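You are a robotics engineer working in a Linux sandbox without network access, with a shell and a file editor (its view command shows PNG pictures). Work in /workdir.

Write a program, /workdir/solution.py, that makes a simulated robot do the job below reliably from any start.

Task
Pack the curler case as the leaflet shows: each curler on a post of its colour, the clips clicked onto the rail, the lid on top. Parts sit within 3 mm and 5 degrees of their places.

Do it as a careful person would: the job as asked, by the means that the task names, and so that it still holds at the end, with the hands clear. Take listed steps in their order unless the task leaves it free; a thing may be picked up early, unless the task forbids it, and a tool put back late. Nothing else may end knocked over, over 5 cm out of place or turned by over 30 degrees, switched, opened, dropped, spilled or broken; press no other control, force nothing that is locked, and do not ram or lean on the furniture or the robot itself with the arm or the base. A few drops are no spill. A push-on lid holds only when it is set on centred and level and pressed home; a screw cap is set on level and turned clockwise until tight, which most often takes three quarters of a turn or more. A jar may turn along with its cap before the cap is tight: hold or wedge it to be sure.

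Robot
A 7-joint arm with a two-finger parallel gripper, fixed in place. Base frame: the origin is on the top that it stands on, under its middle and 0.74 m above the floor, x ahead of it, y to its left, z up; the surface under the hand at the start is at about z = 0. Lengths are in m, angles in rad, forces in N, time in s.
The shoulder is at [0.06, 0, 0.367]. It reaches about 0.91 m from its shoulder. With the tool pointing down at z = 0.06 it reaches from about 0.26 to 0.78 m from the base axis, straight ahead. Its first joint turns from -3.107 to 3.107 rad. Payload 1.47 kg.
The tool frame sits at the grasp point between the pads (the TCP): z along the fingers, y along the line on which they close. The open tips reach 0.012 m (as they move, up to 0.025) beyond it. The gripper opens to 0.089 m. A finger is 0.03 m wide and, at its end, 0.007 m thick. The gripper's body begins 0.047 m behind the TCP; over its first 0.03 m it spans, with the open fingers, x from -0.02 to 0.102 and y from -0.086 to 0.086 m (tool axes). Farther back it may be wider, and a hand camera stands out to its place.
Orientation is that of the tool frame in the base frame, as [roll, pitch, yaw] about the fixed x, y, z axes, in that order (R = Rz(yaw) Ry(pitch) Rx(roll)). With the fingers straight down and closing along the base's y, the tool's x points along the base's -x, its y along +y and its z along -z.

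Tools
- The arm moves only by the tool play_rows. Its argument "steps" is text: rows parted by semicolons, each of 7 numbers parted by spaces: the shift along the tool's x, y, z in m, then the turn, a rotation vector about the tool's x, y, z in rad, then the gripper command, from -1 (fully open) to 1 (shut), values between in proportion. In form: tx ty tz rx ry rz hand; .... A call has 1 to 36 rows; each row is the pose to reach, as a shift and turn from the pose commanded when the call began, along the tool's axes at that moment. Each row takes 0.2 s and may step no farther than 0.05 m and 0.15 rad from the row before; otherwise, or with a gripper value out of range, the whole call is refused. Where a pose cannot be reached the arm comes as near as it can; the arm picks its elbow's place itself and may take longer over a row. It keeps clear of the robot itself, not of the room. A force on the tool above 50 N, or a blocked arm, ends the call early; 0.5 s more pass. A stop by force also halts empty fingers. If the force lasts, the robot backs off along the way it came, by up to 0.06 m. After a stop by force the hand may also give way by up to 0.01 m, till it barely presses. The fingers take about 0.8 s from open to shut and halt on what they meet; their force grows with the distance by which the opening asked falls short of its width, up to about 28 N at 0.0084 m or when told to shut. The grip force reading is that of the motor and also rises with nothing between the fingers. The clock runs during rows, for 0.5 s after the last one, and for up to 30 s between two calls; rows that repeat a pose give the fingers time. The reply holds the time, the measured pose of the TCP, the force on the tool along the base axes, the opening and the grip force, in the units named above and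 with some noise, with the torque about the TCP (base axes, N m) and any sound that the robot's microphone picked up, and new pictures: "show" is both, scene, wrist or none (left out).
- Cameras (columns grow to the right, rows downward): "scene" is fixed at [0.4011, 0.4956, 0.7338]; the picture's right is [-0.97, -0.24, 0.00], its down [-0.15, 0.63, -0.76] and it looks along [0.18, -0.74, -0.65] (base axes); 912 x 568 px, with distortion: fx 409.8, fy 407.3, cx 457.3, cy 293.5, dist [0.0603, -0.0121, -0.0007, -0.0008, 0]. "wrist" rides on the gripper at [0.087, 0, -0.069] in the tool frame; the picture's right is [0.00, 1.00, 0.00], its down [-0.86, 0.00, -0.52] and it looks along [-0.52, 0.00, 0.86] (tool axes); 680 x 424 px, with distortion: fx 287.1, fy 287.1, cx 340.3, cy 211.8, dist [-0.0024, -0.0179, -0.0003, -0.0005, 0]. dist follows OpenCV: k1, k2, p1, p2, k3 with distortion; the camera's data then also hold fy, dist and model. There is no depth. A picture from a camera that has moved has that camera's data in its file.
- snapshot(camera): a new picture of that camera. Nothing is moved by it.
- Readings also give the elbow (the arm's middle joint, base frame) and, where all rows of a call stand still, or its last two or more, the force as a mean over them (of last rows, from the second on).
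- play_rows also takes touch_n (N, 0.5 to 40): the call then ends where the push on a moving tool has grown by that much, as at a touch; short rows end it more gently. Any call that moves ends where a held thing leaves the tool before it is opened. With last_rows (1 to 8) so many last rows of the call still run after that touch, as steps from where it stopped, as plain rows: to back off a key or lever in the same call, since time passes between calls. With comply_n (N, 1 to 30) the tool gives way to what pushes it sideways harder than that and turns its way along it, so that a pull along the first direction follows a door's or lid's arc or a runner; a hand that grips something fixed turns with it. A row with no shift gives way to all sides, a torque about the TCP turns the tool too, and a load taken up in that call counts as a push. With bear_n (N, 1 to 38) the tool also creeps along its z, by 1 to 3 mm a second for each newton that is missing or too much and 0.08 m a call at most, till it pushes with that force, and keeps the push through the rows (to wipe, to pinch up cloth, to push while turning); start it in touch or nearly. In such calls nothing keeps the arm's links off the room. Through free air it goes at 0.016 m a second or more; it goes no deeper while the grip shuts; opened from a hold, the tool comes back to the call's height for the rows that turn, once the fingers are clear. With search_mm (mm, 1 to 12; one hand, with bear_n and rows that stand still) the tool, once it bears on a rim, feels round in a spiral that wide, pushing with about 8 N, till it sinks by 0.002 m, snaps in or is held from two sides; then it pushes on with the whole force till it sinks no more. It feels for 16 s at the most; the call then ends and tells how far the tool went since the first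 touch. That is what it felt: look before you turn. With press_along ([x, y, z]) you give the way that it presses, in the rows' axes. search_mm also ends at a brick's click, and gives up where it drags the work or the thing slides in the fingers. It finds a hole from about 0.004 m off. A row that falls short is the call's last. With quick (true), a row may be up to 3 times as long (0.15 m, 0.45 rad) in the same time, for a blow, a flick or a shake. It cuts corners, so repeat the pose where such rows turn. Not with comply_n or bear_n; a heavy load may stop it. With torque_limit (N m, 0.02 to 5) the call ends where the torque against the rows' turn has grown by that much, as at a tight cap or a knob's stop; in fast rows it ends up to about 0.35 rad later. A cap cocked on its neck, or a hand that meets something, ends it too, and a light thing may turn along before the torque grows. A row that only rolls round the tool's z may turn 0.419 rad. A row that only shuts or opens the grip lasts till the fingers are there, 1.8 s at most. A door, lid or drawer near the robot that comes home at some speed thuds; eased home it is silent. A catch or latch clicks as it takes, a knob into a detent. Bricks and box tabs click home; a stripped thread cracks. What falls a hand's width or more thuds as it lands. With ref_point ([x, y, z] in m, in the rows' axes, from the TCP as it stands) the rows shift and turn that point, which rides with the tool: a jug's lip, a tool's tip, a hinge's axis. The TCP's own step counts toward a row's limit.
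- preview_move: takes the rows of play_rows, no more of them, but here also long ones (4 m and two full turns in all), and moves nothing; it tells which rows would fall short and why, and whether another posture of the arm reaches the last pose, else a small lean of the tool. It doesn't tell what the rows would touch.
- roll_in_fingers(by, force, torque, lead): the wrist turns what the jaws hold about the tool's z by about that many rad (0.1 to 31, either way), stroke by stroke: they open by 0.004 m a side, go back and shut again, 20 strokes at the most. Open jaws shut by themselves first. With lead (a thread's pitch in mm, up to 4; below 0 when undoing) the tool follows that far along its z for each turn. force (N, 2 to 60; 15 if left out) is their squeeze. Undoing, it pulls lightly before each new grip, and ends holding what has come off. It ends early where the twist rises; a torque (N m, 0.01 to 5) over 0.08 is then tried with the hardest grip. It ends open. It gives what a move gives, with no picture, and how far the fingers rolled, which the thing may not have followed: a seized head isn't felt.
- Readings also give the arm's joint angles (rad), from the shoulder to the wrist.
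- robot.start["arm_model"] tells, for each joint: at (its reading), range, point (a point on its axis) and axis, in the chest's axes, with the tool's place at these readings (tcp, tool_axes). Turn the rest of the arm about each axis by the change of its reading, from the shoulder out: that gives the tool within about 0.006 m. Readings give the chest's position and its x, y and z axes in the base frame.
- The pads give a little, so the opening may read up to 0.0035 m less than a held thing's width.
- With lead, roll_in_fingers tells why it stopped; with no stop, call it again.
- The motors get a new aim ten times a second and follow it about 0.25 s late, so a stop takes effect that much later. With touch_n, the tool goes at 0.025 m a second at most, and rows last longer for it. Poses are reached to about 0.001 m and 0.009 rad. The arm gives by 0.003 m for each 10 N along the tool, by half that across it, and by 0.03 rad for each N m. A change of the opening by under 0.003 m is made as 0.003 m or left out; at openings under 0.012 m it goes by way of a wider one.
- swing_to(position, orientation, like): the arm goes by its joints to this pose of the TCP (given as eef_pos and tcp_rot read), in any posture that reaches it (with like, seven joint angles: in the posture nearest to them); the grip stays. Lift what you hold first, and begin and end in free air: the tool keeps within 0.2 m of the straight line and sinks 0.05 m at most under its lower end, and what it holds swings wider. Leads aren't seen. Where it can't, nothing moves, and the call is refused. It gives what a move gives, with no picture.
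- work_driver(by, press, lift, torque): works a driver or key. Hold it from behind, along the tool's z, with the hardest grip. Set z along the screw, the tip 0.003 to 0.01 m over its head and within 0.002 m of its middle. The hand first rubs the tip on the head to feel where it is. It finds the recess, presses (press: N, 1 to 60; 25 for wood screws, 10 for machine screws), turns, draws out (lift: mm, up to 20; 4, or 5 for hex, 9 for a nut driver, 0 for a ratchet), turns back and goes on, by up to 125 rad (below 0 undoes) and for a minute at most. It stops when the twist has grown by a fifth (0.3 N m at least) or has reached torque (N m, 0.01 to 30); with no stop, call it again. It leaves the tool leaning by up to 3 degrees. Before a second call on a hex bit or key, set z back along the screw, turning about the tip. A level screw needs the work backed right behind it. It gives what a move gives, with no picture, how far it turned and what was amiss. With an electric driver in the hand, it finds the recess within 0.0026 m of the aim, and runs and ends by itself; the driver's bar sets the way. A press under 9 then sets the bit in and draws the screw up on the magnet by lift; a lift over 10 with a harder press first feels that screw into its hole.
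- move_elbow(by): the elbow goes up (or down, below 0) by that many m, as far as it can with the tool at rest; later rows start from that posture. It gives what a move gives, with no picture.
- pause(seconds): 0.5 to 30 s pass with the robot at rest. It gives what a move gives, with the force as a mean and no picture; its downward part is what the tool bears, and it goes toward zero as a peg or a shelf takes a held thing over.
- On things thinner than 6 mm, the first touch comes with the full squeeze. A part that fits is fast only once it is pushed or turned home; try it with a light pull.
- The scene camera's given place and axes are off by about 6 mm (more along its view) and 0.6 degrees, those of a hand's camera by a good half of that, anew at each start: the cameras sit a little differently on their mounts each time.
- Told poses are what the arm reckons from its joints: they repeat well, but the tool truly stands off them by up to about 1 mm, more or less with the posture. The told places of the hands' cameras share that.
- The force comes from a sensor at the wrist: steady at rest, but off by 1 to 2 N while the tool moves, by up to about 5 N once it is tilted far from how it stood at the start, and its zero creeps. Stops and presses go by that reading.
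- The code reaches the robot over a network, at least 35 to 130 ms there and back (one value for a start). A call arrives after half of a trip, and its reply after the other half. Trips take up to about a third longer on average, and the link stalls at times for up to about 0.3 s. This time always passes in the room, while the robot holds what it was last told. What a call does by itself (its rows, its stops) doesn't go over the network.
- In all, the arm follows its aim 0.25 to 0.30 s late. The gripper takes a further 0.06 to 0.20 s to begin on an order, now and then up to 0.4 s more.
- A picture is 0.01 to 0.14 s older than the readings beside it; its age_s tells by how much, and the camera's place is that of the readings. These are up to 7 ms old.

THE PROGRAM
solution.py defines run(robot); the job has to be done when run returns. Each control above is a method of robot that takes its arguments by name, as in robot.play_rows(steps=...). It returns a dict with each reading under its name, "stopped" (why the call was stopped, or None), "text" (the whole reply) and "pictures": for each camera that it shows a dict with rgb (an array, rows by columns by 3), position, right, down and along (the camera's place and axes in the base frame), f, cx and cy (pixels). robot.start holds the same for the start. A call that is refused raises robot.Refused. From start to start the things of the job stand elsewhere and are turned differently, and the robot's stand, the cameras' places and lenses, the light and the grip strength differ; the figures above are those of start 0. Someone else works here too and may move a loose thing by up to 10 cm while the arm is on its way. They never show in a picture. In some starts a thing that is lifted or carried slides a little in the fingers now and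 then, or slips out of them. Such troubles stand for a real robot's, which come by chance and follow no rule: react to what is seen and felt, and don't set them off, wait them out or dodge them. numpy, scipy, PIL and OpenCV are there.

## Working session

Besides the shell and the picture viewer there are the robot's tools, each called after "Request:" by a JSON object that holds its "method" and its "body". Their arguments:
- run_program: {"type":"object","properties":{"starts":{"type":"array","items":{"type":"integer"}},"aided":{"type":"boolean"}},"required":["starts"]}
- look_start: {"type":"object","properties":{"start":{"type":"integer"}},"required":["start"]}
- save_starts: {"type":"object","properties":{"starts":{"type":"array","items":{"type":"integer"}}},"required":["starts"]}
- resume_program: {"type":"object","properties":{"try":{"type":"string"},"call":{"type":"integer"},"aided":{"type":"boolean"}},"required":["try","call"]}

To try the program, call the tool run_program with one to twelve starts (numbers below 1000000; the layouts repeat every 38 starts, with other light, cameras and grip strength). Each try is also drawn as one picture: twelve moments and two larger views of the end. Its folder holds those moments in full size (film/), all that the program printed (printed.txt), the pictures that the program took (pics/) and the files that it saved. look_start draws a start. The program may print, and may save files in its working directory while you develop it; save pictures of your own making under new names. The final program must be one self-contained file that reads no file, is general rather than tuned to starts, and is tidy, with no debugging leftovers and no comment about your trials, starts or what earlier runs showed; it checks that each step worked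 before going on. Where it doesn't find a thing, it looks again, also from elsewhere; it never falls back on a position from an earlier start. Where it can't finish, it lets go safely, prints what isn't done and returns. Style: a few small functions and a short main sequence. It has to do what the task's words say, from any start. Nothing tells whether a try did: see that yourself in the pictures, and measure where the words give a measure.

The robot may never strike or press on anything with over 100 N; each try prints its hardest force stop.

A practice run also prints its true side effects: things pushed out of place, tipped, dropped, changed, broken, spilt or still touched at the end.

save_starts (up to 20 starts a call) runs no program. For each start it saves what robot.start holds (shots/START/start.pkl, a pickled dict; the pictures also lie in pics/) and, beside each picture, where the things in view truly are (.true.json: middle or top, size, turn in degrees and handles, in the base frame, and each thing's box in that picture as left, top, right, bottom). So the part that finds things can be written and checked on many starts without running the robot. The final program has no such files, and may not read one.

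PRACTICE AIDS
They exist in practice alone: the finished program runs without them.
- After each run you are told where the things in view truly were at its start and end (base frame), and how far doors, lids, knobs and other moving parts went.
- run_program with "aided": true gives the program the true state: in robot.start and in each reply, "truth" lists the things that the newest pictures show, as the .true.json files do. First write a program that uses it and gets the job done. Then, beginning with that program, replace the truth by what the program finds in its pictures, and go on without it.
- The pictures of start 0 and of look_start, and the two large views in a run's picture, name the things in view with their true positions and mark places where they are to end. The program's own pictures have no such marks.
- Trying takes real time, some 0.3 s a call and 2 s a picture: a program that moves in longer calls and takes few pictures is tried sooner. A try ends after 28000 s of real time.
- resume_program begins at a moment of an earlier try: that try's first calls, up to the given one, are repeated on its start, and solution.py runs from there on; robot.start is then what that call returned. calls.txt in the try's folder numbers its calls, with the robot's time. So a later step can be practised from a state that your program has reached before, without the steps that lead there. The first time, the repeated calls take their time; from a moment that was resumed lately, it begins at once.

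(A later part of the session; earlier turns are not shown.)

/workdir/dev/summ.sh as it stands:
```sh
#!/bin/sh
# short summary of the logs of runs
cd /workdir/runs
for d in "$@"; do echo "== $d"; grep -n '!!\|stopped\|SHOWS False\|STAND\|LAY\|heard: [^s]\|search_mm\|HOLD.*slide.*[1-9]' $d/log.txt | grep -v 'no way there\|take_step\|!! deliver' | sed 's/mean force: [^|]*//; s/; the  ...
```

```bash
cd /workdir; cat dev/src/5_job.py dev/src/dbg.py
```

```text
# ---------------------------------------------------------------- the job

TOUCH, PULL, PATIENCE = 6, 4.5, 36
SURVEY_STATIONS = [[(x * side, 0, side * pi / 2) for side in (1, -1) for x in (-0.22, 0, 0.22)],
                   [(x * side, 0.13 * side, side * pi / 2) for side in (1, -1) for x in (-0.33, -0.11, 0.11, 0.33)]]


def look_at(hand, scene, point, distance, yaw, pitch=0.0):
    hand.travel(Planner(hand, scene).view_pose(point, distance, yaw, pitch))
    return hand.look()


def look_round(hand, scene, point, distance=0.12, pitches=(0.0,)):
    """Close views of a point from three sides."""
    bearing = split(pose(*point))[0]
    turns = np.array([-1.75, 0, 1.75]) * (-1 if split(hand.aim)[3] > 0 else 1)
    return [look_at(hand, scene, point, distance, bearing + turn, pitch if turn else -pitch)
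            for turn, pitch in product(turns, pitches)]


def find_case(hand):
    """Sweep the table for the case, then measure its pose and the camera's mount from close by."""
    for distance, bearing in product((0.40, 0.52, 0.32), (0, -0.7, 0.7, -1.4, 1.4)):
        with suppress(Trouble):
            hand.glide(pose(z=max(0, 0.38 - hand.tool[2, 3])) @ hand.aim)
            hand.swing(join(bearing, distance, 0, 0) @ pose(ry=0.4))
            case = spot_case(hand.look())
            if case is not None:
                views = look_round(hand, Scene(case), apply(case, (-0.018, 0, 0)), 0.135, (0.0, 0.42))
                hand.mount, case = calibrate(views, case)
                return Scene(case)
    raise Trouble("the case is not to be seen")


def survey(hand, scene):
    """Map the loose parts afresh from above, then look closely at those that are not as they were."""
    hand.set_jaws(WIDE_OPEN)
    before, views = scene.loose, []
    for stations in SURVEY_STATIONS:
        views += [look_at(hand, scene, apply(scene.case, (x, y, -FLOOR_HEIGHT)), 0.25, scene.yaw + turn, 0.2)
                  for x, y, turn in stations]
        scene.loose = []
        scene.scan(views)
        scene.review(views)
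        if not any(scene.missing(kind) for kind in KINDS):
            break
    changed = [thing for thing in scene.loose if not any(map(thing.resembles, before))]
    unchanged = [next(filter(thing.resembles, before)) for thing in scene.loose if thing not in changed]
    while changed:
        point = min(changed, key=lambda thing: (thing.upright, norm(thing.middle - hand.tool[:3, 3]))).middle
        views += look_round(hand, scene, point)
        changed = [thing for thing in changed if norm(thing.middle - point) > (0.11 if thing.upright else 0.04)]
    scene.loose = unchanged
    scene.scan(views)
    for thing in list(scene.loose):
        if thing.kind is not CLIP and scene.fills_slot(thing, 0.0025) and scene.shows(thing, views):
            scene.loose.remove(thing)
            scene.packed.append(thing)
    scene.just_surveyed = True


def backed_off(T, height):
    """The tool's pose so much higher, on a line that keeps a part between the jaws."""
    way = np.array([0, 0, 1]) - T[2, 1] * T[:3, 1]
    return pose(*way * height / way[2]) @ T


def pick_up(hand, scene, planner, move):
    """Come down on the thing, checking on the way that it is still there, and grip it. Gives its pose in the hand."""
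    thing, grip, to_start = move.thing, move.grip, inv(move.thing.pose) @ move.start
    points = hand_points(grip.width + JAW_ROOM)
    hand.set_jaws(grip.width + JAW_ROOM)
    over = thing.body[:, 2].max() + 0.01 - apply(move.start @ grip.tool, points)[:, 2].min()
    hand.travel(planner.above(backed_off(move.start @ grip.tool, over), points))
    for _ in range(2):
        view = hand.look()
        seen = scene.recheck(thing, view) if planner.in_sight(thing, view) and not scene.in_tray(thing) else thing
        pick = seen.pose @ to_start @ grip.tool
        hand.move(backed_off(pick, over), touch_n=TOUCH)
    hand.glide(pick, touch_n=TOUCH)
    if not hand.is_at(pick):
        raise Trouble(f"the fingers do not get down to the {thing.kind.name}")
    hand.set_jaws(0)
    if not hand.holding or not grip.rough and abs(hand.reply["finger_gap"] - grip.width) > 0.004:
        raise Trouble(f"the jaws did not close on the {thing.kind.name} as they should")
    centred = numbers(inv(hand.tool) @ pick) * (1, 0, 1, 0, 1, 0)
    return pose(*centred) @ inv(grip.tool)


def comes_loose(hand):
    """Whether what is held follows a light pull."""
    stopped = hand.glide(backed_off(hand.aim, 0.008), pace=0.002, touch_n=PULL)
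    if not hand.holding:
        raise Trouble("the part slipped from the jaws")
    return not stopped


def check_hold(hand, scene, thing, held):
    """The thing's pose in the hand, allowing for any slide or swing that a picture shows."""
    if not hand.holding:
        raise Trouble(f"the {thing.kind.name} slipped from the jaws")
    view, seen = hand.look(), Thing(thing.kind, hand.tool @ held)
    match = scene.match(thing.kind.colour, [view], but=thing, screens=[seen.coloured])
    pads = pose(*apply(hand.tool, (0, 0, 0.01)), rz=heading(hand.tool))
    for freedoms, gain in (((2,), 1.03), ((2, 4), 1.08)):
        slid = match.refine(seen, freedoms, FINE_STEPS, pads)
        if match.score(slid) > gain * match.score(seen) and slid.middle[2] < seen.middle[2] + 0.0005:
            seen = slid
    if not match.fits(seen):
        raise Trouble(f"the {thing.kind.name} is askew in the jaws")
    return inv(hand.tool) @ seen.pose


def seat(hand, scene, move, held):
    """Ease the held part into its place in the case, feeling for it if it catches, and press it home."""
    def miss():
        return (hand.tool @ held - move.goal)[:3, 3]

    kind, snaps = move.thing.kind, hand.snaps
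    for feel in (False, True):
        if feel:
            hand.bear(9, 1, search_mm=5)
        hand.bear(9, min(7, 2 + miss()[2] / 0.016))
        if miss()[2] > 0.8 * kind.slack or not hand.holding:
            held = check_hold(hand, scene, move.thing, held)
        if miss()[2] < kind.slack:
            break
    if miss()[2] >= kind.slack or norm(miss()[:2]) > 0.007:
        raise Trouble(f"the {kind.name} does not go into its place")
    for force in kind.presses:
        if hand.snaps == snaps and hand.holding:
            hand.bear(force, 1.2)
    if kind is CLIP and hand.snaps == snaps:
        hand.bear(1, 1.2)
        if comes_loose(hand):
            raise Trouble("the clip did not click")


def deliver(hand, scene, planner, move, held):
    """Take the held thing to its goal. If that fails while it is held, put it back where it came from."""
    def over(T):
        return planner.above(T, np.r_[hand_points(move.grip.width), apply(held, kind.body)])

    def lower(goal, height):
        hand.travel(over(goal @ inv(held)))
        hand.glide(pose(z=height) @ goal @ inv(held), touch_n=TOUCH)

    def set_down(goal):
        lower(goal, 0.005)
        hand.bear(3, 1.6)

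    kind = move.thing.kind
    try:
        hand.move(over(hand.aim), pace=0.015)
        hand.travel(over(move.goal @ inv(held)))
        if not move.grip.rough:
            held = check_hold(hand, scene, move.thing, held)
        if scene.fills_slot(Thing(kind, move.goal), 0.001):
            lower(move.goal, kind.entry)
            seat(hand, scene, move, held)
        else:
            set_down(move.goal)
    except Trouble:
        if hand.holding:
            hand.bear(1, 1.2)
            hand.glide(over(hand.aim), pace=0.015)
            set_down(move.start)
        raise


def let_go(hand, planner):
    """Take the load off, open the jaws and rise clear."""
    if hand.holding:
        hand.bear(1, 1.2, comply_n=1.5)
        hand.set_jaws(hand.reply["finger_gap"] + JAW_ROOM)
    hand.glide(backed_off(hand.aim, 0.03), pace=0.01)
    hand.glide(planner.above(hand.aim, hand_points(hand.opening)))


def carry_out(hand, scene, move):
    """Make a move. Gives the thing as it is left: one that is fast stays where it is."""
    planner = Planner(hand, scene, [move.thing])
    try:
        held = pick_up(hand, scene, planner, move)
        if not comes_loose(hand):
            return move.thing
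        deliver(hand, scene, planner, move, held)
        return Thing(move.thing.kind, move.goal)
    except Trouble:
        scene.failed += [move.start @ move.grip.tool, move.goal @ move.grip.tool]
        raise
    finally:
        scene.forget(move.thing)
        scene.just_surveyed = False
        let_go(hand, planner)


def confirm(hand, scene, things, views):
    """Strike off the packed things that are not seen in their places, even at a closer look."""
    for thing in things:
        if not (views and scene.shows(thing, views) or scene.shows(thing, look_round(hand, scene, thing.middle))):
            scene.packed.remove(thing)
            raise Trouble(f"a {thing.kind.name} is not in its place")


def take_step(hand, scene):
    """Make one move toward filling the next open slot, and check it."""
    if scene.open_slots()[0][0] is LID and not any(map(scene.in_tray, scene.loose)):
        curlers = [thing for thing in scene.packed if thing.kind is not CLIP]
        views = look_round(hand, scene, scene.case[:3, 3], 0.18)
        confirm(hand, scene, curlers, views)
        scene.follow_case(curlers, views)
    thing = carry_out(hand, scene, choose_move(hand, scene))
    if not scene.fills_slot(thing, 0.006):
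        scene.scan(look_round(hand, scene, thing.middle))
        return
    scene.packed.append(thing)
    if thing.kind is not CLIP:      # a clip has been heard or felt to be fast
        confirm(hand, scene, [thing], [] if thing.kind is LID else [hand.look()])


def pack(hand, scene):
    """Fill the slots in their order. After any trouble, look at everything afresh."""
    stale, most_packed, patience = True, 0, PATIENCE
    while scene.open_slots() and patience > 0:
        try:
            if stale:
                survey(hand, scene)
            else:
                take_step(hand, scene)
            stale = False
        except Trouble as trouble:
            print(f"Looking again: {trouble}")
            stale = True
        patience = PATIENCE if len(scene.packed) > most_packed else patience - (3 if stale else 1)
        most_packed = max(most_packed, len(scene.packed))


def run(robot):
    hand = Hand(robot)
    try:
        scene = find_case(hand)
    except Trouble as trouble:
        print(f"Nothing is packed: {trouble}")
        return
    pack(hand, scene)
    left = [kind.name for kind, _ in scene.open_slots()]
    print("Not packed: " + ", ".join(left) if left else "The case is packed.")


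# ======== debug wrapper
import pickle, time, traceback, sys
np.set_printoptions(suppress=True, linewidth=200)
_L = None; _truth = [None]; _n = [0]; _calls = [0]
def log(*a):
    global _L
    if _L is None: _L = open('log.txt', 'w')
    print(*a, file=_L, flush=True)
def _kind(n): return PURPLE if 'purple' in n else TEAL if 'teal' in n else ORANGE if 'orange' in n else CLIP if 'clip' in n else LID if 'lid' in n else None
def _centre(t):
    b = t.kind.body; return apply(t.pose, (b.min(0) + b.max(0)) / 2)
def _desc(t):
    T = t.pose; c = _centre(t)
    s = '%-6s %s tilt %.1f yaw %.1f' % (t.kind.name[:6], (c * 1000).round(1), np.degrees(np.arccos(np.clip(T[2, 2], -1, 1))), np.degrees(np.arctan2(T[1, 0], T[0, 0]) if abs(T[2, 2]) > .9 else np.arctan2(T[1, 2], T[0, 2])))
    tr = [x for x in _truth[0] or [] if _kind(x['name']) is t.kind]
    if tr:
        x = min(tr, key=lambda x: norm(c - x['centre']))
        s += '  ERR %s true tilt %s yaw %s' % (((c - x['centre']) * 1000).round(1), x['tilt'], x['yaw'])
    return s
def _patch(owner, name, after):
    g = globals(); f = g[name] if owner is None else getattr(owner, name)
    def w(*a, **k):
        t0 = time.process_time()
        try: r = f(*a, **k)
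        except Trouble as e:
            log('!!', name, 'Trouble:', e); raise
        after(r, time.process_time() - t0, *a, **k); return r
    if owner is None: g[name] = w
    else: setattr(owner, name, w)
def _look(self):
    r = self.robot.snapshot(camera="wrist"); _truth[0] = r.get('truth'); _n[0] += 1; _calls[0] += 1; _T[_n[0]] = _truth[0]
    log('  look', _n[0]); v = View(r["pictures"]["wrist"], self.mount); v.n = _n[0]; return v
Hand.look = _look
_STD = ('time', 'eef_pos', 'tcp_rot', 'ft_force', 'moment', 'finger_gap', 'grasp_force', 'joint angles', 'elbow', 'chest position', 'chest axes')
def _call(r, dt, h, control, **k):
    _calls[0] += 1; R = h.reply; st = k.pop('steps', None)
    extra = [l for l in R['text'].split('\n') if l.split(':')[0] not in _STD and not l.startswith('joints allow')]
    log('    c%d t%.0f' % (_calls[0], R['time']), 'swing' if st is None else 'r%d' % (st.count(';') + 1), {a: b for a, b in k.items() if a.endswith(('_n', 'mm'))} or '', (np.array(R['eef_pos']) * 1000).round(1), 'F', R['ft_force'], 'gap', R['finger_gap'], 'j', np.round(R['joint angles'][2:], 2), ' | '.join(extra))
_patch(Hand, 'call', _call)
_patch(None, 'calibrate', lambda r, dt, *a: log('CAL mount', (numbers(r[0]) * 1000).round(2).tolist(), 'case', (numbers(r[1]) * 1000).round(2).tolist()))
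_patch(Scene, 'scan', lambda r, dt, s, v: log('SCAN %.0fs views' % dt, [x.n for x in v], 'missing', [s.missing(k) for k in KINDS], ''.join('\n      ' + _desc(t) for t in s.loose)))
_patch(Scene, 'recheck', lambda r, dt, s, t, v: log('  RECHECK', _desc(r), 'shift %.1f' % (1000 * norm(r.middle - t.middle))))
def _conf(r, dt, s, t, views):
    m = s.match(t.kind.colour, views, but=t); f = m.refine(t, (0, 1, 2) if len(views) > 1 else (0, 1), FINE_STEPS); vv = m.tally(f); n, a, ar = (vv > 0).sum(), (vv == AGAINST).sum(), len(vv)
    log('  SHOWS', r, _desc(t), 'seen', ((f.middle - t.middle) * 1000).round(1), 'q %.2f/%.2f' % (n / max(ar, 1), a / max(ar, 1)))
_patch(Scene, 'shows', _conf)
def _mv(m, dt, h, s):
    k, slot = s.open_slots()[0]
    d = lambda T: '%s hd %.0f p %.0f r %.0f' % ((T[:3, 3] * 1000).round(0), np.degrees(heading(T)), np.degrees(np.arcsin(T[2, 0])), np.degrees(np.arcsin(T[2, 1])))
    log('MOVE %.0fs #%d cost %.2f w %.0f' % (dt, len(s.packed), m.cost, m.grip.width * 1000), _desc(m.thing), '\n    ', d(m.start @ m.grip.tool), '->', d(m.goal @ m.grip.tool), 'pack' if norm(m.goal[:3, 3] - slot[:3, 3]) < .001 else 'LAY ROUGH' if m.grip.rough else 'STAND' if m.goal[2, 2] > .9 else 'LAY')
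_patch(None, 'choose_move', _mv)
_patch(None, 'check_hold', lambda r, dt, h, s, t, held: log('  HOLD', _desc(Thing(t.kind, h.tool @ r)), 'slide', (numbers(inv(held) @ r) * 1000).round(1)))
_patch(None, 'seat', lambda r, dt, h, s, m, held: log('  SEAT off', (numbers(inv(m.goal) @ h.tool @ held) * 1000).round(1)))
_patch(Scene, 'follow_case', lambda r, dt, s, *a: log('  CASE', (s.case[:3, 3] * 1000).round(1)))
for _f in ('pick_up', 'take_step', 'survey', 'deliver'): _patch(None, _f, lambda *a, **k: None)

_k = [0]
def _keep(name):
    f = globals()[name]
    def w(hand, scene, *a):
        st = dict(case=scene.case, mount=hand.mount, packed=[(t.kind.name, t.pose) for t in scene.packed], loose=[(t.kind.name, t.pose) for t in scene.loose], look=_n[0], tool=hand.tool, failed=list(scene.failed), call=_calls[0])
        if name == 'check_hold': st.update(thing=(a[0].kind.name, a[0].pose), held=a[1])
        _S.append((name, st)); pickle.dump((_S, _T), open('states.pkl', 'wb'))
        try: return f(hand, scene, *a)
        finally: pickle.dump((_S, _T), open('states.pkl', 'wb'))
    globals()[name] = w
_S = []; _T = {}
for _f in ('check_hold', 'survey', 'take_step'): _keep(_f)
```

```bash
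cd /workdir; dev/summ.sh 020_start38; grep -n 'HOLD lid\|SEAT\|SHOWS.*lid\|CASE' runs/020_start38/log.txt | tail -30 | cut -c1-220
```

```text
== 020_start38
190:!! recheck Trouble: the purple curler is no longer where it was
191:!! pick_up Trouble: the purple curler is no longer where it was
589:  SHOWS False lid    [ 472.2 -169.7   93.9] tilt 0.0 yaw -45.0  ERR [ 0.2 -0.7 -3.1] true tilt 2 yaw 135.0 seen [ 0.8 -1.   4. ] q 0.74/0.00
621:  SHOWS False lid    [ 472.3 -170.2   93.9] tilt 0.0 yaw 135.2  ERR [ 0.3 -1.2 -3.1] true tilt 2 yaw 135.0 seen [ 0.  -0.3  3.3] q 0.89/0.00
623:     [ 472. -170.  151.] hd -45 p 0 r 0 -> [ 617. -350.  117.] hd -45 p 0 r 0 STAND
146:  SEAT off [ 0.3  0.1 -0.2 -1.6 -2.  -0.4]
175:  SEAT off [ 0.6  0.2 -0.1  3.6 -3.  -0.2]
269:  SEAT off [-0.5  0.3 -0.1 -3.4  0.  -2.3]
294:  SEAT off [-0.1  0.6 -0.6 -7.6  0.  -3. ]
319:  SEAT off [ 0.4 -0.3 -0.  -5.6 -3.  -1. ]
344:  SEAT off [ 0.  -1.  -0.1 -0.4  3.   2.5]
370:  SEAT off [ 0.2 -0.4 -0.2  1.6  0.   0.6]
395:  SEAT off [ 0.8 -0.   0.  -1.6 -0.   2.7]
421:  SEAT off [-0.1 -0.7  0.  -1.5  1.  -4.3]
451:  SEAT off [ 0.2  0.6 -0.5 -0.6 -6.   2.8]
477:  SEAT off [-0.3  0.3  1.2  1.6 -8.  -0.2]
503:  SEAT off [ -0.2   0.5  -0.6  -0.4 -10.    1.7]
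532:  SEAT off [ 0.   0.5 -1.1  6.1  2.   3.3]
552:  CASE [ 472.2 -169.7   46.4]
571:  HOLD lid    [ 472.1 -170.2  174.9] tilt 0.3 yaw -44.5  ERR [ 0.1 -0.2 -0.1] true tilt 0 yaw 135.0 slide [-0.  0.  0. -0.  0.  0.]
577:  SEAT off [1.8 0.7 0.  3.6 2.  1.8]
589:  SHOWS False lid    [ 472.2 -169.7   93.9] tilt 0.0 yaw -45.0  ERR [ 0.2 -0.7 -3.1] true tilt 2 yaw 135.0 seen [ 0.8 -1.   4. ] q 0.74/0.00
621:  SHOWS False lid    [ 472.3 -170.2   93.9] tilt 0.0 yaw 135.2  ERR [ 0.3 -1.2 -3.1] true tilt 2 yaw 135.0 seen [ 0.  -0.3  3.3] q 0.89/0.00
634:  HOLD lid    [ 616.8 -350.3  174. ] tilt 0.1 yaw -45.1  ERR [ 0.8 -0.3 -3. ] true tilt 2 yaw 135.0 slide [-0. -0.  0. -0.  0. -0.]
668:  CASE [ 473.7 -170.9   46.4]
686:  HOLD lid    [ 473.4 -169.6  174.6] tilt 0.2 yaw -45.1  ERR [ 0.4 -0.6  0.6] true tilt 0 yaw 135.0 slide [-0. -0. -0. -0.  0.  0.]
692:  SEAT off [ 2.2  1.3 -0.1  1.6 -7.  -3.2]
702:  SHOWS True lid    [ 473.7 -170.9   93.9] tilt 0.0 yaw -45.0  ERR [ 0.7 -0.9 -0.1] true tilt 0 yaw 135.0 seen [-1.   0.3  0.5] q 0.76/0.00
```

```bash
cd /workdir; sed -n 552,592p runs/020_start38/log.txt | cut -c1-250; echo ...; sed -n 680,704p runs/020_start38/log.txt | cut -c1-250
```

```text
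  CASE [ 472.2 -169.7   46.4]
MOVE 0s #13 cost 0.07 w 14 lid    [ 613.5 -374.1   59.9] tilt 0.0 yaw 135.2  ERR [-0.5 -1.1 -0.1] true tilt 0 yaw 135.0 
     [ 613. -374.  117.] hd -45 p 0 r 0 -> [ 472. -170.  151.] hd -45 p 0 r 0 pack
    c391 t750 r1  [ 473.4 -170.3  226.4] F [0.5, 0.3, 0.2] gap 0.0224 j [-0.02  2.27  0.    0.8  -1.75] mean force: [0.53, 0.32, 0.21]
    c392 t754 r20  [ 614.  -373.6  151.8] F [0.5, 0.2, 0.3] gap 0.0224 j [-0.32  1.24  0.3   1.04  0.04] mean force: [0.56, 0.17, 0.27]
  look 97
  RECHECK lid    [ 614.  -374.1   59.9] tilt 0.0 yaw 135.2  ERR [-0.  -1.1 -0.1] true tilt 0 yaw 135.0 shift 0.5
    c394 t756 r3 {'touch_n': 6} [ 614.3 -374.3  142.2] F [0.4, 0.3, 0.2] gap 0.0224 j [-0.32  1.23  0.3   1.03  0.04] mean force: [0.54, 0.3, 0.14]
  look 98
  RECHECK lid    [ 614.  -374.1   59.9] tilt 0.0 yaw 134.1  ERR [-0.  -1.1 -0.1] true tilt 0 yaw 135.0 shift 0.5
    c396 t757 r3 {'touch_n': 6} [ 614.3 -374.3  142.2] F [0.5, 0.3, 0.1] gap 0.0224 j [-0.33  1.23  0.3   1.03  0.06] mean force: [0.51, 0.39, 0.13]
    c397 t759 r3 {'touch_n': 6} [ 614.2 -374.   116.9] F [0.5, 0.2, 0.3] gap 0.0224 j [-0.32  1.23  0.31  0.99  0.05] mean force: [0.47, 0.24, 0.26]
    c398 t760 r1  [ 614.1 -373.8  117. ] F [0.3, 0.2, 0.2] gap 0.014 j [-0.32  1.23  0.31  0.99  0.05] mean force: [0.56, 0.53, 0.56]
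    c399 t762 r7 {'touch_n': 4.5} [ 613.8 -374.3  124.7] F [0.3, 0.3, -2.0] gap 0.014 j [-0.32  1.23  0.31  1.    0.05] mean force: [0.4, 0.38, -2.06]
    c400 t765 r10  [ 613.5 -374.7  232.1] F [0.6, 0.4, -2.0] gap 0.014 j [-0.34  1.15  0.26  1.21  0.08] mean force: [0.52, 0.49, -1.93]
    c401 t768 r11  [ 471.3 -169.4  231.8] F [0.4, 0.3, -2.1] gap 0.014 j [-0.37  2.28  0.03  0.82  0.38] mean force: [0.25, 0.53, -2.0]
    c402 t769 swing  [ 471.7 -169.7  272.2] F [0.6, 0.4, -1.9] gap 0.014 j [-0.37  2.22 -0.    0.93  0.4 ] 
    c403 t770 r4  [ 472.1 -169.9  232. ] F [0.5, 0.3, -2.1] gap 0.014 j [-0.36  2.28  0.02  0.82  0.37] mean force: [0.79, 0.26, -2.45]
  look 99
  HOLD lid    [ 472.1 -170.2  174.9] tilt 0.3 yaw -44.5  ERR [ 0.1 -0.2 -0.1] true tilt 0 yaw 135.0 slide [-0.  0.  0. -0.  0.  0.]
    c405 t772 swing  [ 471.9 -169.4  271.9] F [0.6, 0.3, -2.0] gap 0.014 j [-0.36  2.22  0.    0.93  0.39] 
    c406 t773 r4  [ 471.9 -169.8  232. ] F [0.4, 0.4, -2.0] gap 0.014 j [-0.36  2.28  0.01  0.81  0.39] mean force: [0.71, 0.3, -2.34]
    c407 t777 r5 {'touch_n': 6} [ 471.9 -170.5  164.2] F [0.5, 0.2, -2.1] gap 0.014 j [-0.34  2.33  0.1   0.62  0.32] mean force: [0.58, 0.22, -2.22]
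    c408 t780 r14 {'bear_n': 9, 'comply_n': 2} [ 473.6 -170.6  151. ] F [-1.0, 1.7, 7.3] gap 0.014 j [-0.33  2.33  0.14  0.59  0.3 ] mean force: [0.13, 1.0, 4.44]
    c409 t782 r6 {'bear_n': 20, 'comply_n': 2} [ 473.7 -170.8  151. ] F [-2.5, 1.3, 17.9] gap 0.014 j [-0.32  2.33  0.14  0.59  0.29] mean force: [-2.72, 1.76, 16.53]
  SEAT off [1.8 0.7 0.  3.6 2.  1.8]
    c410 t784 r6 {'bear_n': 1, 'comply_n': 1.5} [ 472.3 -170.5  151.2] F [2.8, 0.1, 2.4] gap 0.014 j [-0.32  2.33  0.15  0.6   0.28] mean force: [3.05, -0.63, 1.68]
    c411 t786 r1  [ 472.6 -170.5  151.1] F [0.5, 0.3, 0.3] gap 0.0216 j [-0.32  2.33  0.15  0.6   0.28] mean force: [0.68, 0.64, 0.75]
    c412 t788 r6  [ 471.  -170.4  179.7] F [0.6, 0.4, 0.5] gap 0.0216 j [-0.34  2.31  0.11  0.69  0.29] mean force: [0.55, 0.45, 0.59]
    c413 t791 r14  [ 472.2 -169.7  251.9] F [0.6, 0.5, 0.2] gap 0.0216 j [-0.41  2.24  0.02  0.88  1.73] mean force: [0.57, 0.44, 0.25]
    c414 t792 swing  [ 472.2 -169.7  292.5] F [0.6, 0.5, 0.2] gap 0.0216 j [-0.03  2.19 -0.    0.99  1.75] 
    c415 t794 r4  [ 472.2 -169.3  252.1] F [0.6, 0.3, 0.3] gap 0.0216 j [-0.04  2.25  0.    0.87  1.75] mean force: [0.85, 0.33, 0.06]
  look 100
    c417 t798 r17  [ 472.3 -169.3  251.8] F [0.5, 0.4, 0.3] gap 0.0216 j [-0.03  2.25  0.    0.87  0.  ] mean force: [0.52, 0.39, 0.37]
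  look 101
    c419 t802 r17  [ 472.  -169.7  252.3] F [0.5, 0.2, 0.4] gap 0.0216 j [-0.03  2.25  0.    0.88 -1.75] mean force: [0.6, 0.26, 0.27]
  look 102
  SHOWS False lid    [ 472.2 -169.7   93.9] tilt 0.0 yaw -45.0  ERR [ 0.2 -0.7 -3.1] true tilt 2 yaw 135.0 seen [ 0.8 -1.   4. ] q 0.74/0.00
!! take_step Trouble: a lid is not in its place
    c421 t804 r1  [ 472.  -169.7  252.2] F [0.6, 0.2, 0.3] gap 0.0888 j [-0.03  2.25  0.    0.88 -1.75] mean force: [0.59, 0.28, 0.34]
    c422 t809 r22  [ 609.  -252.7  257.1] F [0.5, 0.3, -0.4] gap 0.0888 j [-0.26  1.47  0.01  1.17  0.86] 
...
    c485 t918 r7 {'touch_n': 4.5} [ 615.8 -350.3  124.7] F [0.5, 0.0, -2.1] gap 0.014 j [ 0.34  1.32 -0.33  0.96  0.39] mean force: [0.45, 0.04, -2.16]
    c486 t921 r10  [ 616.  -350.9  232.9] F [0.5, 0.0, -2.2] gap 0.014 j [ 0.35  1.24 -0.27  1.17  0.35] mean force: [0.25, 0.24, -2.09]
    c487 t924 r10  [ 473.8 -170.6  232.3] F [0.5, 0.0, -2.1] gap 0.014 j [ 0.5   2.27 -0.04  0.82  0.43] mean force: [0.19, 0.35, -2.06]
    c488 t925 swing  [ 473.4 -171.   272.5] F [0.5, 0.0, -2.3] gap 0.014 j [0.49 2.22 0.   0.93 0.39] 
    c489 t926 r4  [ 473.3 -169.6  232. ] F [0.4, 0.2, -2.1] gap 0.014 j [ 0.49  2.27 -0.04  0.82  0.43] mean force: [0.65, 0.08, -2.37]
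  look 123
  HOLD lid    [ 473.4 -169.6  174.6] tilt 0.2 yaw -45.1  ERR [ 0.4 -0.6  0.6] true tilt 0 yaw 135.0 slide [-0. -0. -0. -0.  0.  0.]
    c491 t928 swing  [ 473.  -170.5  272.6] F [0.5, 0.1, -2.2] gap 0.014 j [0.48 2.22 0.   0.93 0.39] 
    c492 t929 r4  [ 473.5 -170.6  231.7] F [0.4, 0.2, -2.1] gap 0.014 j [ 0.47  2.27 -0.04  0.82  0.42] mean force: [0.58, 0.17, -2.42]
    c493 t933 r5 {'touch_n': 6} [ 473.5 -170.5  164.2] F [0.5, 0.1, -2.0] gap 0.014 j [ 0.43  2.32 -0.15  0.63  0.51] mean force: [0.51, 0.11, -2.01]
    c494 t936 r14 {'bear_n': 9, 'comply_n': 2} [ 475.2 -170.9  151.3] F [0.1, -0.3, 6.2] gap 0.014 j [ 0.41  2.32 -0.18  0.59  0.53] mean force: [-0.58, 0.24, 4.35]
    c495 t938 r6 {'bear_n': 20, 'comply_n': 2} [ 475.3 -170.9  151.2] F [-1.2, 0.3, 16.3] gap 0.014 j [ 0.41  2.33 -0.18  0.58  0.53] mean force: [-2.07, 1.07, 16.02]
  SEAT off [ 2.2  1.3 -0.1  1.6 -7.  -3.2]
    c496 t940 r6 {'bear_n': 1, 'comply_n': 1.5} [ 474.  -171.   151.3] F [1.9, -1.4, 1.2] gap 0.014 j [ 0.41  2.33 -0.18  0.59  0.53] mean force: [2.4, -1.22, 1.3]
    c497 t942 r1  [ 473.5 -170.8  151.3] F [0.4, 0.1, 0.2] gap 0.0216 j [ 0.41  2.33 -0.18  0.58  0.53] mean force: [0.55, -0.17, -0.31]
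    c498 t944 r6  [ 473.6 -170.7  180. ] F [0.3, 0.1, 0.3] gap 0.0216 j [ 0.43  2.31 -0.1   0.68  0.46] mean force: [0.27, 0.2, 0.31]
    c499 t947 r14  [ 474.1 -171.9  251.7] F [0.5, 0.1, 0.3] gap 0.0216 j [ 0.33  2.23 -0.01  0.88  1.75] mean force: [0.46, 0.01, 0.32]
  look 124
    c501 t951 r17  [ 473.6 -171.4  252.1] F [0.3, 0.1, 0.4] gap 0.0216 j [ 0.32  2.24 -0.01  0.89  0.  ] mean force: [0.43, 0.07, 0.31]
  look 125
    c503 t955 r17  [ 473.8 -171.1  251.7] F [0.4, 0.1, 0.4] gap 0.0216 j [ 0.3   2.24 -0.01  0.88 -1.74] mean force: [0.37, 0.15, 0.38]
  look 126
  SHOWS True lid    [ 473.7 -170.9   93.9] tilt 0.0 yaw -45.0  ERR [ 0.7 -0.9 -0.1] true tilt 0 yaw 135.0 seen [-1.   0.3  0.5] q 0.76/0.00
```

```bash
cd /workdir; for d in runs/018_* runs/020_*; do echo $d; grep -A8 'HOLD lid' $d/log.txt | grep 'HOLD\|SEAT\|bear_n\|touch_n' | cut -c1-170; done 2>/dev/null | head -120
```

```text
runs/018_start27
  HOLD lid    [ 474.4 -170.1  175.5] tilt 0.5 yaw -45.4  ERR [ 0.4 -1.1  0.5] true tilt 1 yaw 135.0 slide [ 0. -0.  0. -0.  0.  0.]
    c376 t751 r5 {'touch_n': 6} [ 474.1 -170.   165. ] F [0.4, -0.7, -2.7] gap 0.0141 j [ 0.    2.32 -0.01  0.62  0.41] mean force: [0.49, -0.83, -2.51]
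    c377 t755 r14 {'bear_n': 9, 'comply_n': 2} [ 473.9 -169.8  151.7] F [-1.2, 0.1, 8.4] gap 0.0141 j [ 0.    2.33 -0.01  0.58  0.41] mean force: [-1.09, -0.17, 4.02]
    c378 t757 r6 {'bear_n': 20, 'comply_n': 2} [ 473.9 -169.7  151.5] F [-0.5, 0.3, 15.6] gap 0.0141 j [ 0.    2.34 -0.01  0.56  0.41] mean force: [-2.36, 0.58, 15.83]
  SEAT off [  1.4  -0.1  -0.4  -0.6 -18.    1.7]
    c379 t758 r6 {'bear_n': 1, 'comply_n': 1.5} [ 470.5 -168.1  153.2] F [1.0, 0.2, 0.6] gap 0.0141 j [-0.    2.37 -0.03  0.54  0.43] mean force: [1.78, -0.87, 2.47]
runs/018_start28
  HOLD lid    [ 474.4 -169.3  175.4] tilt 0.3 yaw -45.4  ERR [ 0.4 -0.3  0.4] true tilt 0 yaw 135.0 slide [-0. -0.  0. -0.  0.  0.]
    c377 t792 r5 {'touch_n': 6} [ 474.2 -168.9  163.6] F [-0.1, 0.1, -2.3] gap 0.0139 j [0.01 2.33 0.   0.62 0.4 ] mean force: [0.02, 0.2, -2.32]
    c378 t796 r14 {'bear_n': 9, 'comply_n': 2} [ 475.  -169.7  151.1] F [0.7, -0.6, 4.9] gap 0.0139 j [ 0.    2.33 -0.    0.58  0.4 ] mean force: [-1.65, 0.06, 4.02]
    c379 t798 r6 {'bear_n': 20, 'comply_n': 2} [ 475.  -169.8  151. ] F [-2.0, 1.5, 16.2] gap 0.0139 j [0.01 2.33 0.   0.58 0.39] mean force: [-3.08, 1.35, 15.77]
  SEAT off [ 1.3  0.6  0.3  5.6 -2.   5.2]
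    c380 t800 r6 {'bear_n': 1, 'comply_n': 1.5} [ 473.  -169.5  150.9] F [1.2, -0.2, 1.6] gap 0.0139 j [0.01 2.34 0.01 0.58 0.39] mean force: [2.25, -1.1, 1.87]
runs/018_start29
  HOLD lid    [ 473.7 -169.3  174. ] tilt 0.1 yaw -45.3  ERR [-0.3  0.7 -0. ] true tilt 0 yaw 135.0 slide [-0. -0.  0. -0. -0.  0.]
    c368 t759 r5 {'touch_n': 6} [ 473.4 -169.2  163.7] F [1.1, -0.4, -3.2] gap 0.014 j [0.01 2.33 0.   0.61 0.41] mean force: [1.34, -0.55, -3.28]
    c369 t763 r14 {'bear_n': 9, 'comply_n': 2} [ 472.6 -169.8  153.7] F [0.8, -0.6, 5.3] gap 0.014 j [0.01 2.34 0.03 0.57 0.38] mean force: [-0.93, -0.12, 4.62]
  HOLD lid    [ 473.6 -169.1   96.7] tilt 1.2 yaw -46.0  ERR [-1.4 -0.1 -0.3] true tilt 2 yaw 134.0 slide [-0. -0. -0. -0.  0.  0.]
    c371 t766 r6 {'bear_n': 20, 'comply_n': 2} [ 472.6 -170.   153.5] F [0.6, 0.4, 15.1] gap 0.014 j [0.02 2.35 0.05 0.56 0.36] mean force: [-1.91, 1.13, 15.27]
  SEAT off [ 0.5  2.7  2.8 33.6 -5.2 -9.2]
    c372 t768 r6 {'bear_n': 1, 'comply_n': 1.5} [ 471.6 -169.1  153.5] F [2.5, -1.8, 0.9] gap 0.014 j [0.02 2.35 0.05 0.57 0.34] mean force: [3.5, -2.02, 1.65]
runs/018_start30
  HOLD lid    [ 474.7 -167.7  176.5] tilt 0.4 yaw -45.6  ERR [0.7 0.3 1.5] true tilt 0 yaw 134.0 slide [-0. -0.  0. -0.  0. -0.]
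    c384 t740 r5 {'touch_n': 6} [ 475.3 -168.4  164.9] F [0.4, -0.3, -2.5] gap 0.0141 j [ 0.01  2.32 -0.    0.62  0.41] mean force: [0.49, -0.23, -2.56]
    c385 t744 r14 {'bear_n': 9, 'comply_n': 2} [ 475.3 -169.   151.9] F [-0.1, -1.3, 6.2] gap 0.0141 j [ 0.    2.33 -0.    0.58  0.41] mean force: [-0.99, -0.41, 4.25]
    c386 t745 r6 {'bear_n': 20, 'comply_n': 2} [ 475.3 -168.9  151.9] F [1.0, -0.8, 14.8] gap 0.0141 j [ 0.    2.33 -0.    0.58  0.41] mean force: [-1.82, 0.29, 15.45]
  SEAT off [ 1.7  0.3 -0.3  0.6 -7.   1.7]
    c387 t747 r6 {'bear_n': 1, 'comply_n': 1.5} [ 473.1 -167.9  152.9] F [3.3, -0.4, 1.7] gap 0.0141 j [-0.    2.35 -0.02  0.56  0.43] mean force: [3.08, -1.14, 2.79]
runs/018_start31
  HOLD lid    [ 474.1 -170.3  173.1] tilt 0.2 yaw -45.3  ERR [ 1.1 -0.3 -1.9] true tilt 0 yaw 135.0 slide [ 0.  0. -0.  0. -0. -0.]
    c421 t882 r5 {'touch_n': 6} [ 474.  -169.7  161.7] F [-0.2, 0.1, -2.3] gap 0.0141 j [-0.35  2.32  0.12  0.62  0.31] mean force: [-0.07, -0.12, -2.47]
    c422 t886 r14 {'bear_n': 9, 'comply_n': 2} [ 474.7 -169.7  148.2] F [-0.5, -0.5, 7.7] gap 0.0141 j [-0.34  2.33  0.14  0.58  0.3 ] mean force: [-0.91, 0.36, 4.24]
    c423 t888 r6 {'bear_n': 20, 'comply_n': 2} [ 474.6 -169.7  148.2] F [-1.4, 1.5, 17.5] gap 0.0141 j [-0.34  2.33  0.15  0.57  0.29] mean force: [-2.93, 1.35, 16.12]
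  SEAT off [ 1.1  0.5 -0.1  3.6 -5.   0.1]
    c424 t890 r6 {'bear_n': 1, 'comply_n': 1.5} [ 472.2 -170.   148.8] F [1.6, -1.0, -1.0] gap 0.0141 j [-0.33  2.34  0.16  0.57  0.28] mean force: [2.48, -1.35, 1.0]
runs/018_start32
runs/018_start33
  HOLD lid    [ 473.6 -168.8  172.3] tilt 0.2 yaw -44.5  ERR [ 1.6  0.2 -0.7] true tilt 0 yaw 135.0 slide [ 0. -0.  0. -0. -0. -0.]
    c370 t706 r5 {'touch_n': 6} [ 474.6 -169.   161.9] F [0.2, -0.2, -2.4] gap 0.014 j [ 0.    2.33 -0.01  0.61  0.4 ] mean force: [0.13, -0.4, -2.62]
    c371 t710 r14 {'bear_n': 9, 'comply_n': 2} [ 475.6 -169.5  149.9] F [-0.4, 0.6, 5.5] gap 0.014 j [ 0.    2.33 -0.    0.58  0.4 ] mean force: [-0.86, 0.14, 4.53]
    c372 t711 r6 {'bear_n': 20, 'comply_n': 2} [ 475.6 -169.5  149.9] F [-0.2, 0.4, 14.7] gap 0.014 j [ 0.    2.32 -0.01  0.58  0.4 ] mean force: [-2.59, 1.04, 15.46]
  SEAT off [ 1.5 -0.1  0.5 -3.6 -4.  -1.6]
    c373 t713 r6 {'bear_n': 1, 'comply_n': 1.5} [ 474.2 -169.5  150.1] F [-0.6, -0.7, 2.9] gap 0.014 j [-0.    2.32 -0.01  0.6   0.4 ] mean force: [1.69, -1.47, 2.2]
runs/018_start34
  HOLD lid    [ 473.2 -168.8  173.8] tilt 0.1 yaw -45.4  ERR [ 0.2 -0.8 -0.2] true tilt 0 yaw 135.0 slide [-0. -0.  0.  0. -0.  0.]
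    c373 t750 r5 {'touch_n': 6} [ 472.7 -168.2  162.6] F [1.0, 0.3, -2.0] gap 0.0139 j [-0.    2.33 -0.    0.61  0.41] mean force: [1.06, 0.16, -2.01]
    c374 t754 r14 {'bear_n': 9, 'comply_n': 2} [ 473.8 -169.3  150.1] F [-0.8, -0.1, 8.9] gap 0.0139 j [-0.    2.33 -0.    0.58  0.4 ] mean force: [-0.51, 0.13, 4.61]
    c375 t756 r6 {'bear_n': 20, 'comply_n': 2} [ 473.6 -169.2  149.9] F [-1.1, 0.5, 16.5] gap 0.0139 j [-0.    2.34 -0.    0.56  0.4 ] mean force: [-2.26, 1.05, 15.9]
  SEAT off [  2.6   0.3  -0.5   1.6 -16.    4.2]
    c376 t758 r6 {'bear_n': 1, 'comply_n': 1.5} [ 470.4 -168.2  151.5] F [0.8, 1.2, -0.8] gap 0.0139 j [-0.01  2.37 -0.02  0.53  0.41] mean force: [2.08, -0.05, 1.98]
runs/018_start35
runs/018_start36
  HOLD lid    [ 475.  -168.1  174.2] tilt 0.1 yaw -45.4  ERR [ 1.  -0.1  1.2] true tilt 0 yaw 135.0 slide [-0. -0. -0. -0. -0.  0.]
    c370 t719 r5 {'touch_n': 6} [ 473.9 -168.2  163.9] F [-0.5, -1.1, -2.7] gap 0.014 j [ 0.01  2.33 -0.02  0.61  0.42] mean force: [-0.23, -1.11, -2.78]
    c371 t722 r14 {'bear_n': 9, 'comply_n': 2} [ 475.2 -169.4  151. ] F [-0.5, -1.9, 4.8] gap 0.014 j [ 0.01  2.32 -0.01  0.59  0.4 ] mean force: [-1.16, -1.71, 4.2]
    c372 t724 r6 {'bear_n': 20, 'comply_n': 2} [ 475.2 -169.5  151. ] F [-0.7, -0.7, 17.3] gap 0.014 j [ 0.01  2.32 -0.    0.59  0.4 ] mean force: [-2.69, -0.42, 15.65]
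  SEAT off [ 0.7  0.2 -0.1  0.4  4.   3. ]
    c373 t726 r6 {'bear_n': 1, 'comply_n': 1.5} [ 473.8 -169.9  150.9] F [0.5, -1.2, 3.1] gap 0.014 j [0.01 2.32 0.01 0.59 0.39] mean force: [2.77, -2.6, 2.03]
runs/020_start29
  HOLD lid    [ 471.5 -169.1  175.6] tilt 0.5 yaw -45.5  ERR [-0.5  0.9  0.6] true tilt 1 yaw 135.0 slide [-0. -0.  0. -0.  0. -0.]
    c371 t715 r5 {'touch_n': 6} [ 471.6 -169.4  163.7] F [1.1, -0.3, -2.9] gap 0.014 j [ 0.    2.33 -0.    0.61  0.41] mean force: [1.06, -0.36, -3.05]
    c372 t718 r14 {'bear_n': 9, 'comply_n': 2} [ 472.3 -169.   150.6] F [-0.4, 0.6, 8.8] gap 0.014 j [0.   2.34 0.   0.57 0.4 ] mean force: [-0.03, 0.36, 4.6]
    c373 t720 r6 {'bear_n': 20, 'comply_n': 2} [ 472.5 -169.2  150.5] F [-0.9, 0.1, 18.5] gap 0.014 j [0.   2.33 0.01 0.59 0.39] mean force: [-1.8, 0.92, 15.62]
  SEAT off [-0.1  1.  -0.3  3.6  7.   2.7]
    c374 t722 r6 {'bear_n': 1, 'comply_n': 1.5} [ 469.7 -167.4  152.1] F [3.5, -0.2, 1.8] gap 0.014 j [ 0.    2.35 -0.    0.57  0.4 ] mean force: [3.14, -1.33, 3.22]
runs/020_start32
  HOLD lid    [ 473.1 -170.7  175.8] tilt 0.0 yaw -44.8  ERR [ 2.1 -1.7  0.8] true tilt 0 yaw 135.0 slide [0. 0. 0. 0. 0. 0.]
    c373 t715 r5 {'touch_n': 6} [ 473.2 -170.6  164.2] F [0.0, 0.0, -2.0] gap 0.0139 j [ 0.01  2.32 -0.    0.62  0.4 ] mean force: [0.07, 0.04, -2.1]
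    c374 t718 r14 {'bear_n': 9, 'comply_n': 2} [ 474.4 -171.4  151.3] F [-0.6, -0.5, 5.3] gap 0.0139 j [ 0.01  2.33 -0.    0.59  0.4 ] mean force: [-0.1, -0.24, 3.81]
    c375 t720 r6 {'bear_n': 20, 'comply_n': 2} [ 475.  -171.5  151.4] F [-0.4, 0.2, 15.9] gap 0.0139 j [ 0.01  2.32 -0.    0.59  0.39] mean force: [-2.49, 0.98, 15.75]
  SEAT off [ 2.3  0.8 -0.2  1.6 -4.   0.3]
    c376 t722 r6 {'bear_n': 1, 'comply_n': 1.5} [ 473.8 -171.5  151.9] F [2.0, -0.3, 0.9] gap 0.0139 j [0.01 2.32 0.01 0.59 0.38] mean force: [2.79, -0.96, 1.49]
runs/020_start35
  HOLD lid    [ 473.  -169.1  175.4] tilt 0.1 yaw -45.5  ERR [ 0.  -0.1  0.4] true tilt 0 yaw 135.0 slide [-0. -0. -0. -0.  0. -0.]
    c404 t782 r5 {'touch_n': 6} [ 472.2 -169.1  163.9] F [-0.4, -0.3, -2.5] gap 0.0141 j [ 0.01  2.33 -0.    0.62  0.4 ] mean force: [-0.25, -0.2, -2.62]
    c405 t786 r14 {'bear_n': 9, 'comply_n': 2} [ 472.9 -169.3  151.2] F [-1.4, 0.4, 5.8] gap 0.0141 j [0.01 2.33 0.   0.58 0.4 ] mean force: [-1.21, 0.36, 4.46]
    c406 t787 r6 {'bear_n': 20, 'comply_n': 2} [ 473.  -169.4  151.2] F [-1.9, -0.5, 17.7] gap 0.0141 j [0.01 2.33 0.   0.59 0.4 ] mean force: [-3.24, 0.93, 15.61]
  SEAT off [ 0.8  1.  -0.1  1.6  3.  -1.8]
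    c407 t789 r6 {'bear_n': 1, 'comply_n': 1.5} [ 471.4 -169.2  151.2] F [2.7, -2.8, 0.0] gap 0.0141 j [0.   2.33 0.   0.6  0.39] mean force: [2.89, -1.91, 1.53]
runs/020_start38
  HOLD lid    [ 472.1 -170.2  174.9] tilt 0.3 yaw -44.5  ERR [ 0.1 -0.2 -0.1] true tilt 0 yaw 135.0 slide [-0.  0.  0. -0.  0.  0.]
    c407 t777 r5 {'touch_n': 6} [ 471.9 -170.5  164.2] F [0.5, 0.2, -2.1] gap 0.014 j [-0.34  2.33  0.1   0.62  0.32] mean force: [0.58, 0.22, -2.22]
    c408 t780 r14 {'bear_n': 9, 'comply_n': 2} [ 473.6 -170.6  151. ] F [-1.0, 1.7, 7.3] gap 0.014 j [-0.33  2.33  0.14  0.59  0.3 ] mean force: [0.13, 1.0, 4.44]
    c409 t782 r6 {'bear_n': 20, 'comply_n': 2} [ 473.7 -170.8  151. ] F [-2.5, 1.3, 17.9] gap 0.014 j [-0.32  2.33  0.14  0.59  0.29] mean force: [-2.72, 1.76, 16.53]
  SEAT off [1.8 0.7 0.  3.6 2.  1.8]
    c410 t784 r6 {'bear_n': 1, 'comply_n': 1.5} [ 472.3 -170.5  151.2] F [2.8, 0.1, 2.4] gap 0.014 j [-0.32  2.33  0.15  0.6   0.28] mean force: [3.05, -0.63, 1.68]
  HOLD lid    [ 616.8 -350.3  174. ] tilt 0.1 yaw -45.1  ERR [ 0.8 -0.3 -3. ] true tilt 2 yaw 135.0 slide [-0. -0.  0. -0.  0. -0.]
    c456 t870 r6 {'touch_n': 6} [ 616.1 -349.6  121.8] F [0.5, 0.1, -2.0] gap 0.014 j [-0.01  1.33  0.01  0.92  0.22] mean force: [0.59, 0.1, -2.12]
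    c457 t872 r8 {'bear_n': 3, 'comply_n': 2} [ 616.5 -349.5  115.6] F [-0.2, 0.3, 1.5] gap 0.014 j [-0.02  1.35  0.01  0.9   0.22] mean force: [0.28, 0.34, -0.56]
    c458 t874 r6 {'bear_n': 1, 'comply_n': 1.5} [ 616.3 -349.9  117.2] F [1.2, 0.0, -1.2] gap 0.014 j [-0.01  1.32  0.01  0.92  0.22] mean force: [0.75, -0.11, -0.31]
  HOLD lid    [ 473.4 -169.6  174.6] tilt 0.2 yaw -45.1  ERR [ 0.4 -0.6  0.6] true tilt 0 yaw 135.0 slide [-0. -0. -0. -0.  0.  0.]
    c493 t933 r5 {'touch_n': 6} [ 473.5 -170.5  164.2] F [0.5, 0.1, -2.0] gap 0.014 j [ 0.43  2.32 -0.15  0.63  0.51] mean force: [0.51, 0.11, -2.01]
    c494 t936 r14 {'bear_n': 9, 'comply_n': 2} [ 475.2 -170.9  151.3] F [0.1, -0.3, 6.2] gap 0.014 j [ 0.41  2.32 -0.18  0.59  0.53] mean force: [-0.58, 0.24, 4.35]
    c495 t938 r6 {'bear_n': 20, 'comply_n': 2} [ 475.3 -170.9  151.2] F [-1.2, 0.3, 16.3] gap 0.014 j [ 0.41  2.33 -0.18  0.58  0.53] mean force: [-2.07, 1.07, 16.02]
  SEAT off [ 2.2  1.3 -0.1  1.6 -7.  -3.2]
    c496 t940 r6 {'bear_n': 1, 'comply_n': 1.5} [ 474.  -171.   151.3] F [1.9, -1.4, 1.2] gap 0.014 j [ 0.41  2.33 -0.18  0.59  0.53] mean force: [2.4, -1.22, 1.3]
runs/020_start39
  HOLD lid    [ 472.5 -168.6  175.7] tilt 0.2 yaw -44.8  ERR [ 1.5 -0.6  0.7] true tilt 0 yaw 135.0 slide [ 0.  0.  0. -0.  0.  0.]
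    c372 t709 r5 {'touch_n': 6} [ 472.1 -168.4  164. ] F [0.0, 0.2, -2.6] gap 0.014 j [ 0.    2.33 -0.    0.62  0.41] mean force: [0.09, 0.11, -2.7]
    c373 t712 r14 {'bear_n': 9, 'comply_n': 2} [ 473.6 -169.3  151. ] F [-0.7, -0.4, 4.7] gap 0.014 j [0.   2.33 0.   0.59 0.4 ] mean force: [-0.96, -0.27, 4.43]
    c374 t714 r6 {'bear_n': 20, 'comply_n': 2} [ 474.7 -169.7  150.9] F [-2.3, 0.7, 18.1] gap 0.014 j [0.01 2.33 0.01 0.59 0.39] mean force: [-2.48, 0.96, 15.96]
  SEAT off [ 2.7  1.  -0.4  6.6 -2.   2.7]
    c375 t716 r6 {'bear_n': 1, 'comply_n': 1.5} [ 472.9 -169.8  151. ] F [2.7, -1.1, -1.2] gap 0.014 j [0.01 2.33 0.01 0.59 0.38] mean force: [2.42, -1.38, 1.57]
runs/020_start40
  HOLD lid    [ 473.1 -169.4  174.9] tilt 0.3 yaw -45.0  ERR [ 0.1 -1.4 -0.1] true tilt 0 yaw 135.0 slide [ 0. -0.  0. -0.  0.  0.]
    c364 t699 r5 {'touch_n': 6} [ 473.5 -168.7  163.4] F [-0.7, -0.6, -1.7] gap 0.0139 j [ 0.    2.33 -0.    0.61  0.41] mean force: [-0.56, -0.77, -2.05]
    c365 t702 r14 {'bear_n': 9, 'comply_n': 2} [ 474.  -169.8  153.4] F [-1.6, -1.6, 6.5] gap 0.0139 j [0.01 2.34 0.03 0.57 0.37] mean force: [-1.7, -1.07, 4.59]
  HOLD lid    [ 475.5 -169.4   96.4] tilt 1.4 yaw -45.4  ERR [-0.5 -1.4 -0.6] true tilt 2 yaw 135.0 slide [ 0.  0.  0. -0. -0. -0.]
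    c367 t719 r5 {'bear_n': 9, 'search_mm': 5} [ 472.5 -169.8  150. ] F [-0.4, -1.6, 9.2] gap 0.0139 j [-0.02  2.35 -0.01  0.56  0.42] mean force: [-0.02, 1.24, 5.99] | t
    c368 t722 r10 {'bear_n': 9, 'comply_n': 2} [ 473.  -170.   149.9] F [-1.4, -1.5, 6.2] gap 0.0139 j [-0.01  2.34 -0.    0.57  0.41] mean force: [-0.85, -1.41, 6.58]
    c369 t723 r6 {'bear_n': 20, 'comply_n': 2} [ 473.  -170.2  149.6] F [-3.1, -0.7, 17.0] gap 0.0139 j [-0.01  2.33  0.    0.58  0.41] mean force: [-3.7, -0.59, 16.27]
  SEAT off [  1.   -0.8  -1.1  -3.6   0.  -11.7]
    c370 t725 r6 {'bear_n': 1, 'comply_n': 1.5} [ 473.1 -170.2  149.7] F [1.5, -2.6, -0.6] gap 0.0139 j [-0.01  2.33  0.    0.58  0.41] mean force: [2.66, -2.58, 1.37]
runs/020_start41
  HOLD lid    [ 472.9 -167.6  176. ] tilt 0.4 yaw -45.5  ERR [-0.1 -0.6  1. ] true tilt 0 yaw 135.0 slide [-0.  0.  0. -0.  0.  0.]
    c369 t709 r5 {'touch_n': 6} [ 472.  -167.1  165.2] F [0.6, -1.0, -1.8] gap 0.014 j [ 0.    2.33 -0.    0.62  0.41] mean force: [0.62, -0.92, -1.8]
    c370 t712 r14 {'bear_n': 9, 'comply_n': 2} [ 473.1 -168.7  155.2] F [0.3, -1.9, 6.6] gap 0.014 j [0.01 2.31 0.02 0.64 0.39] mean force: [-0.2, -1.81, 4.44]
  HOLD lid    [ 472.5 -168.2   97.3] tilt 1.4 yaw -45.4  ERR [ 0.5 -1.2  0.3] true tilt 2 yaw 135.0 slide [-0.  0.  0.  0.  0.  0.]
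    c372 t721 r5 {'bear_n': 9, 'search_mm': 5} [ 473.6 -169.   151.9] F [0.7, -1.0, -1.2] gap 0.014 j [-0.01  2.35 -0.02  0.55  0.42] mean force: [-1.67, -1.93, 6.2] | th
```

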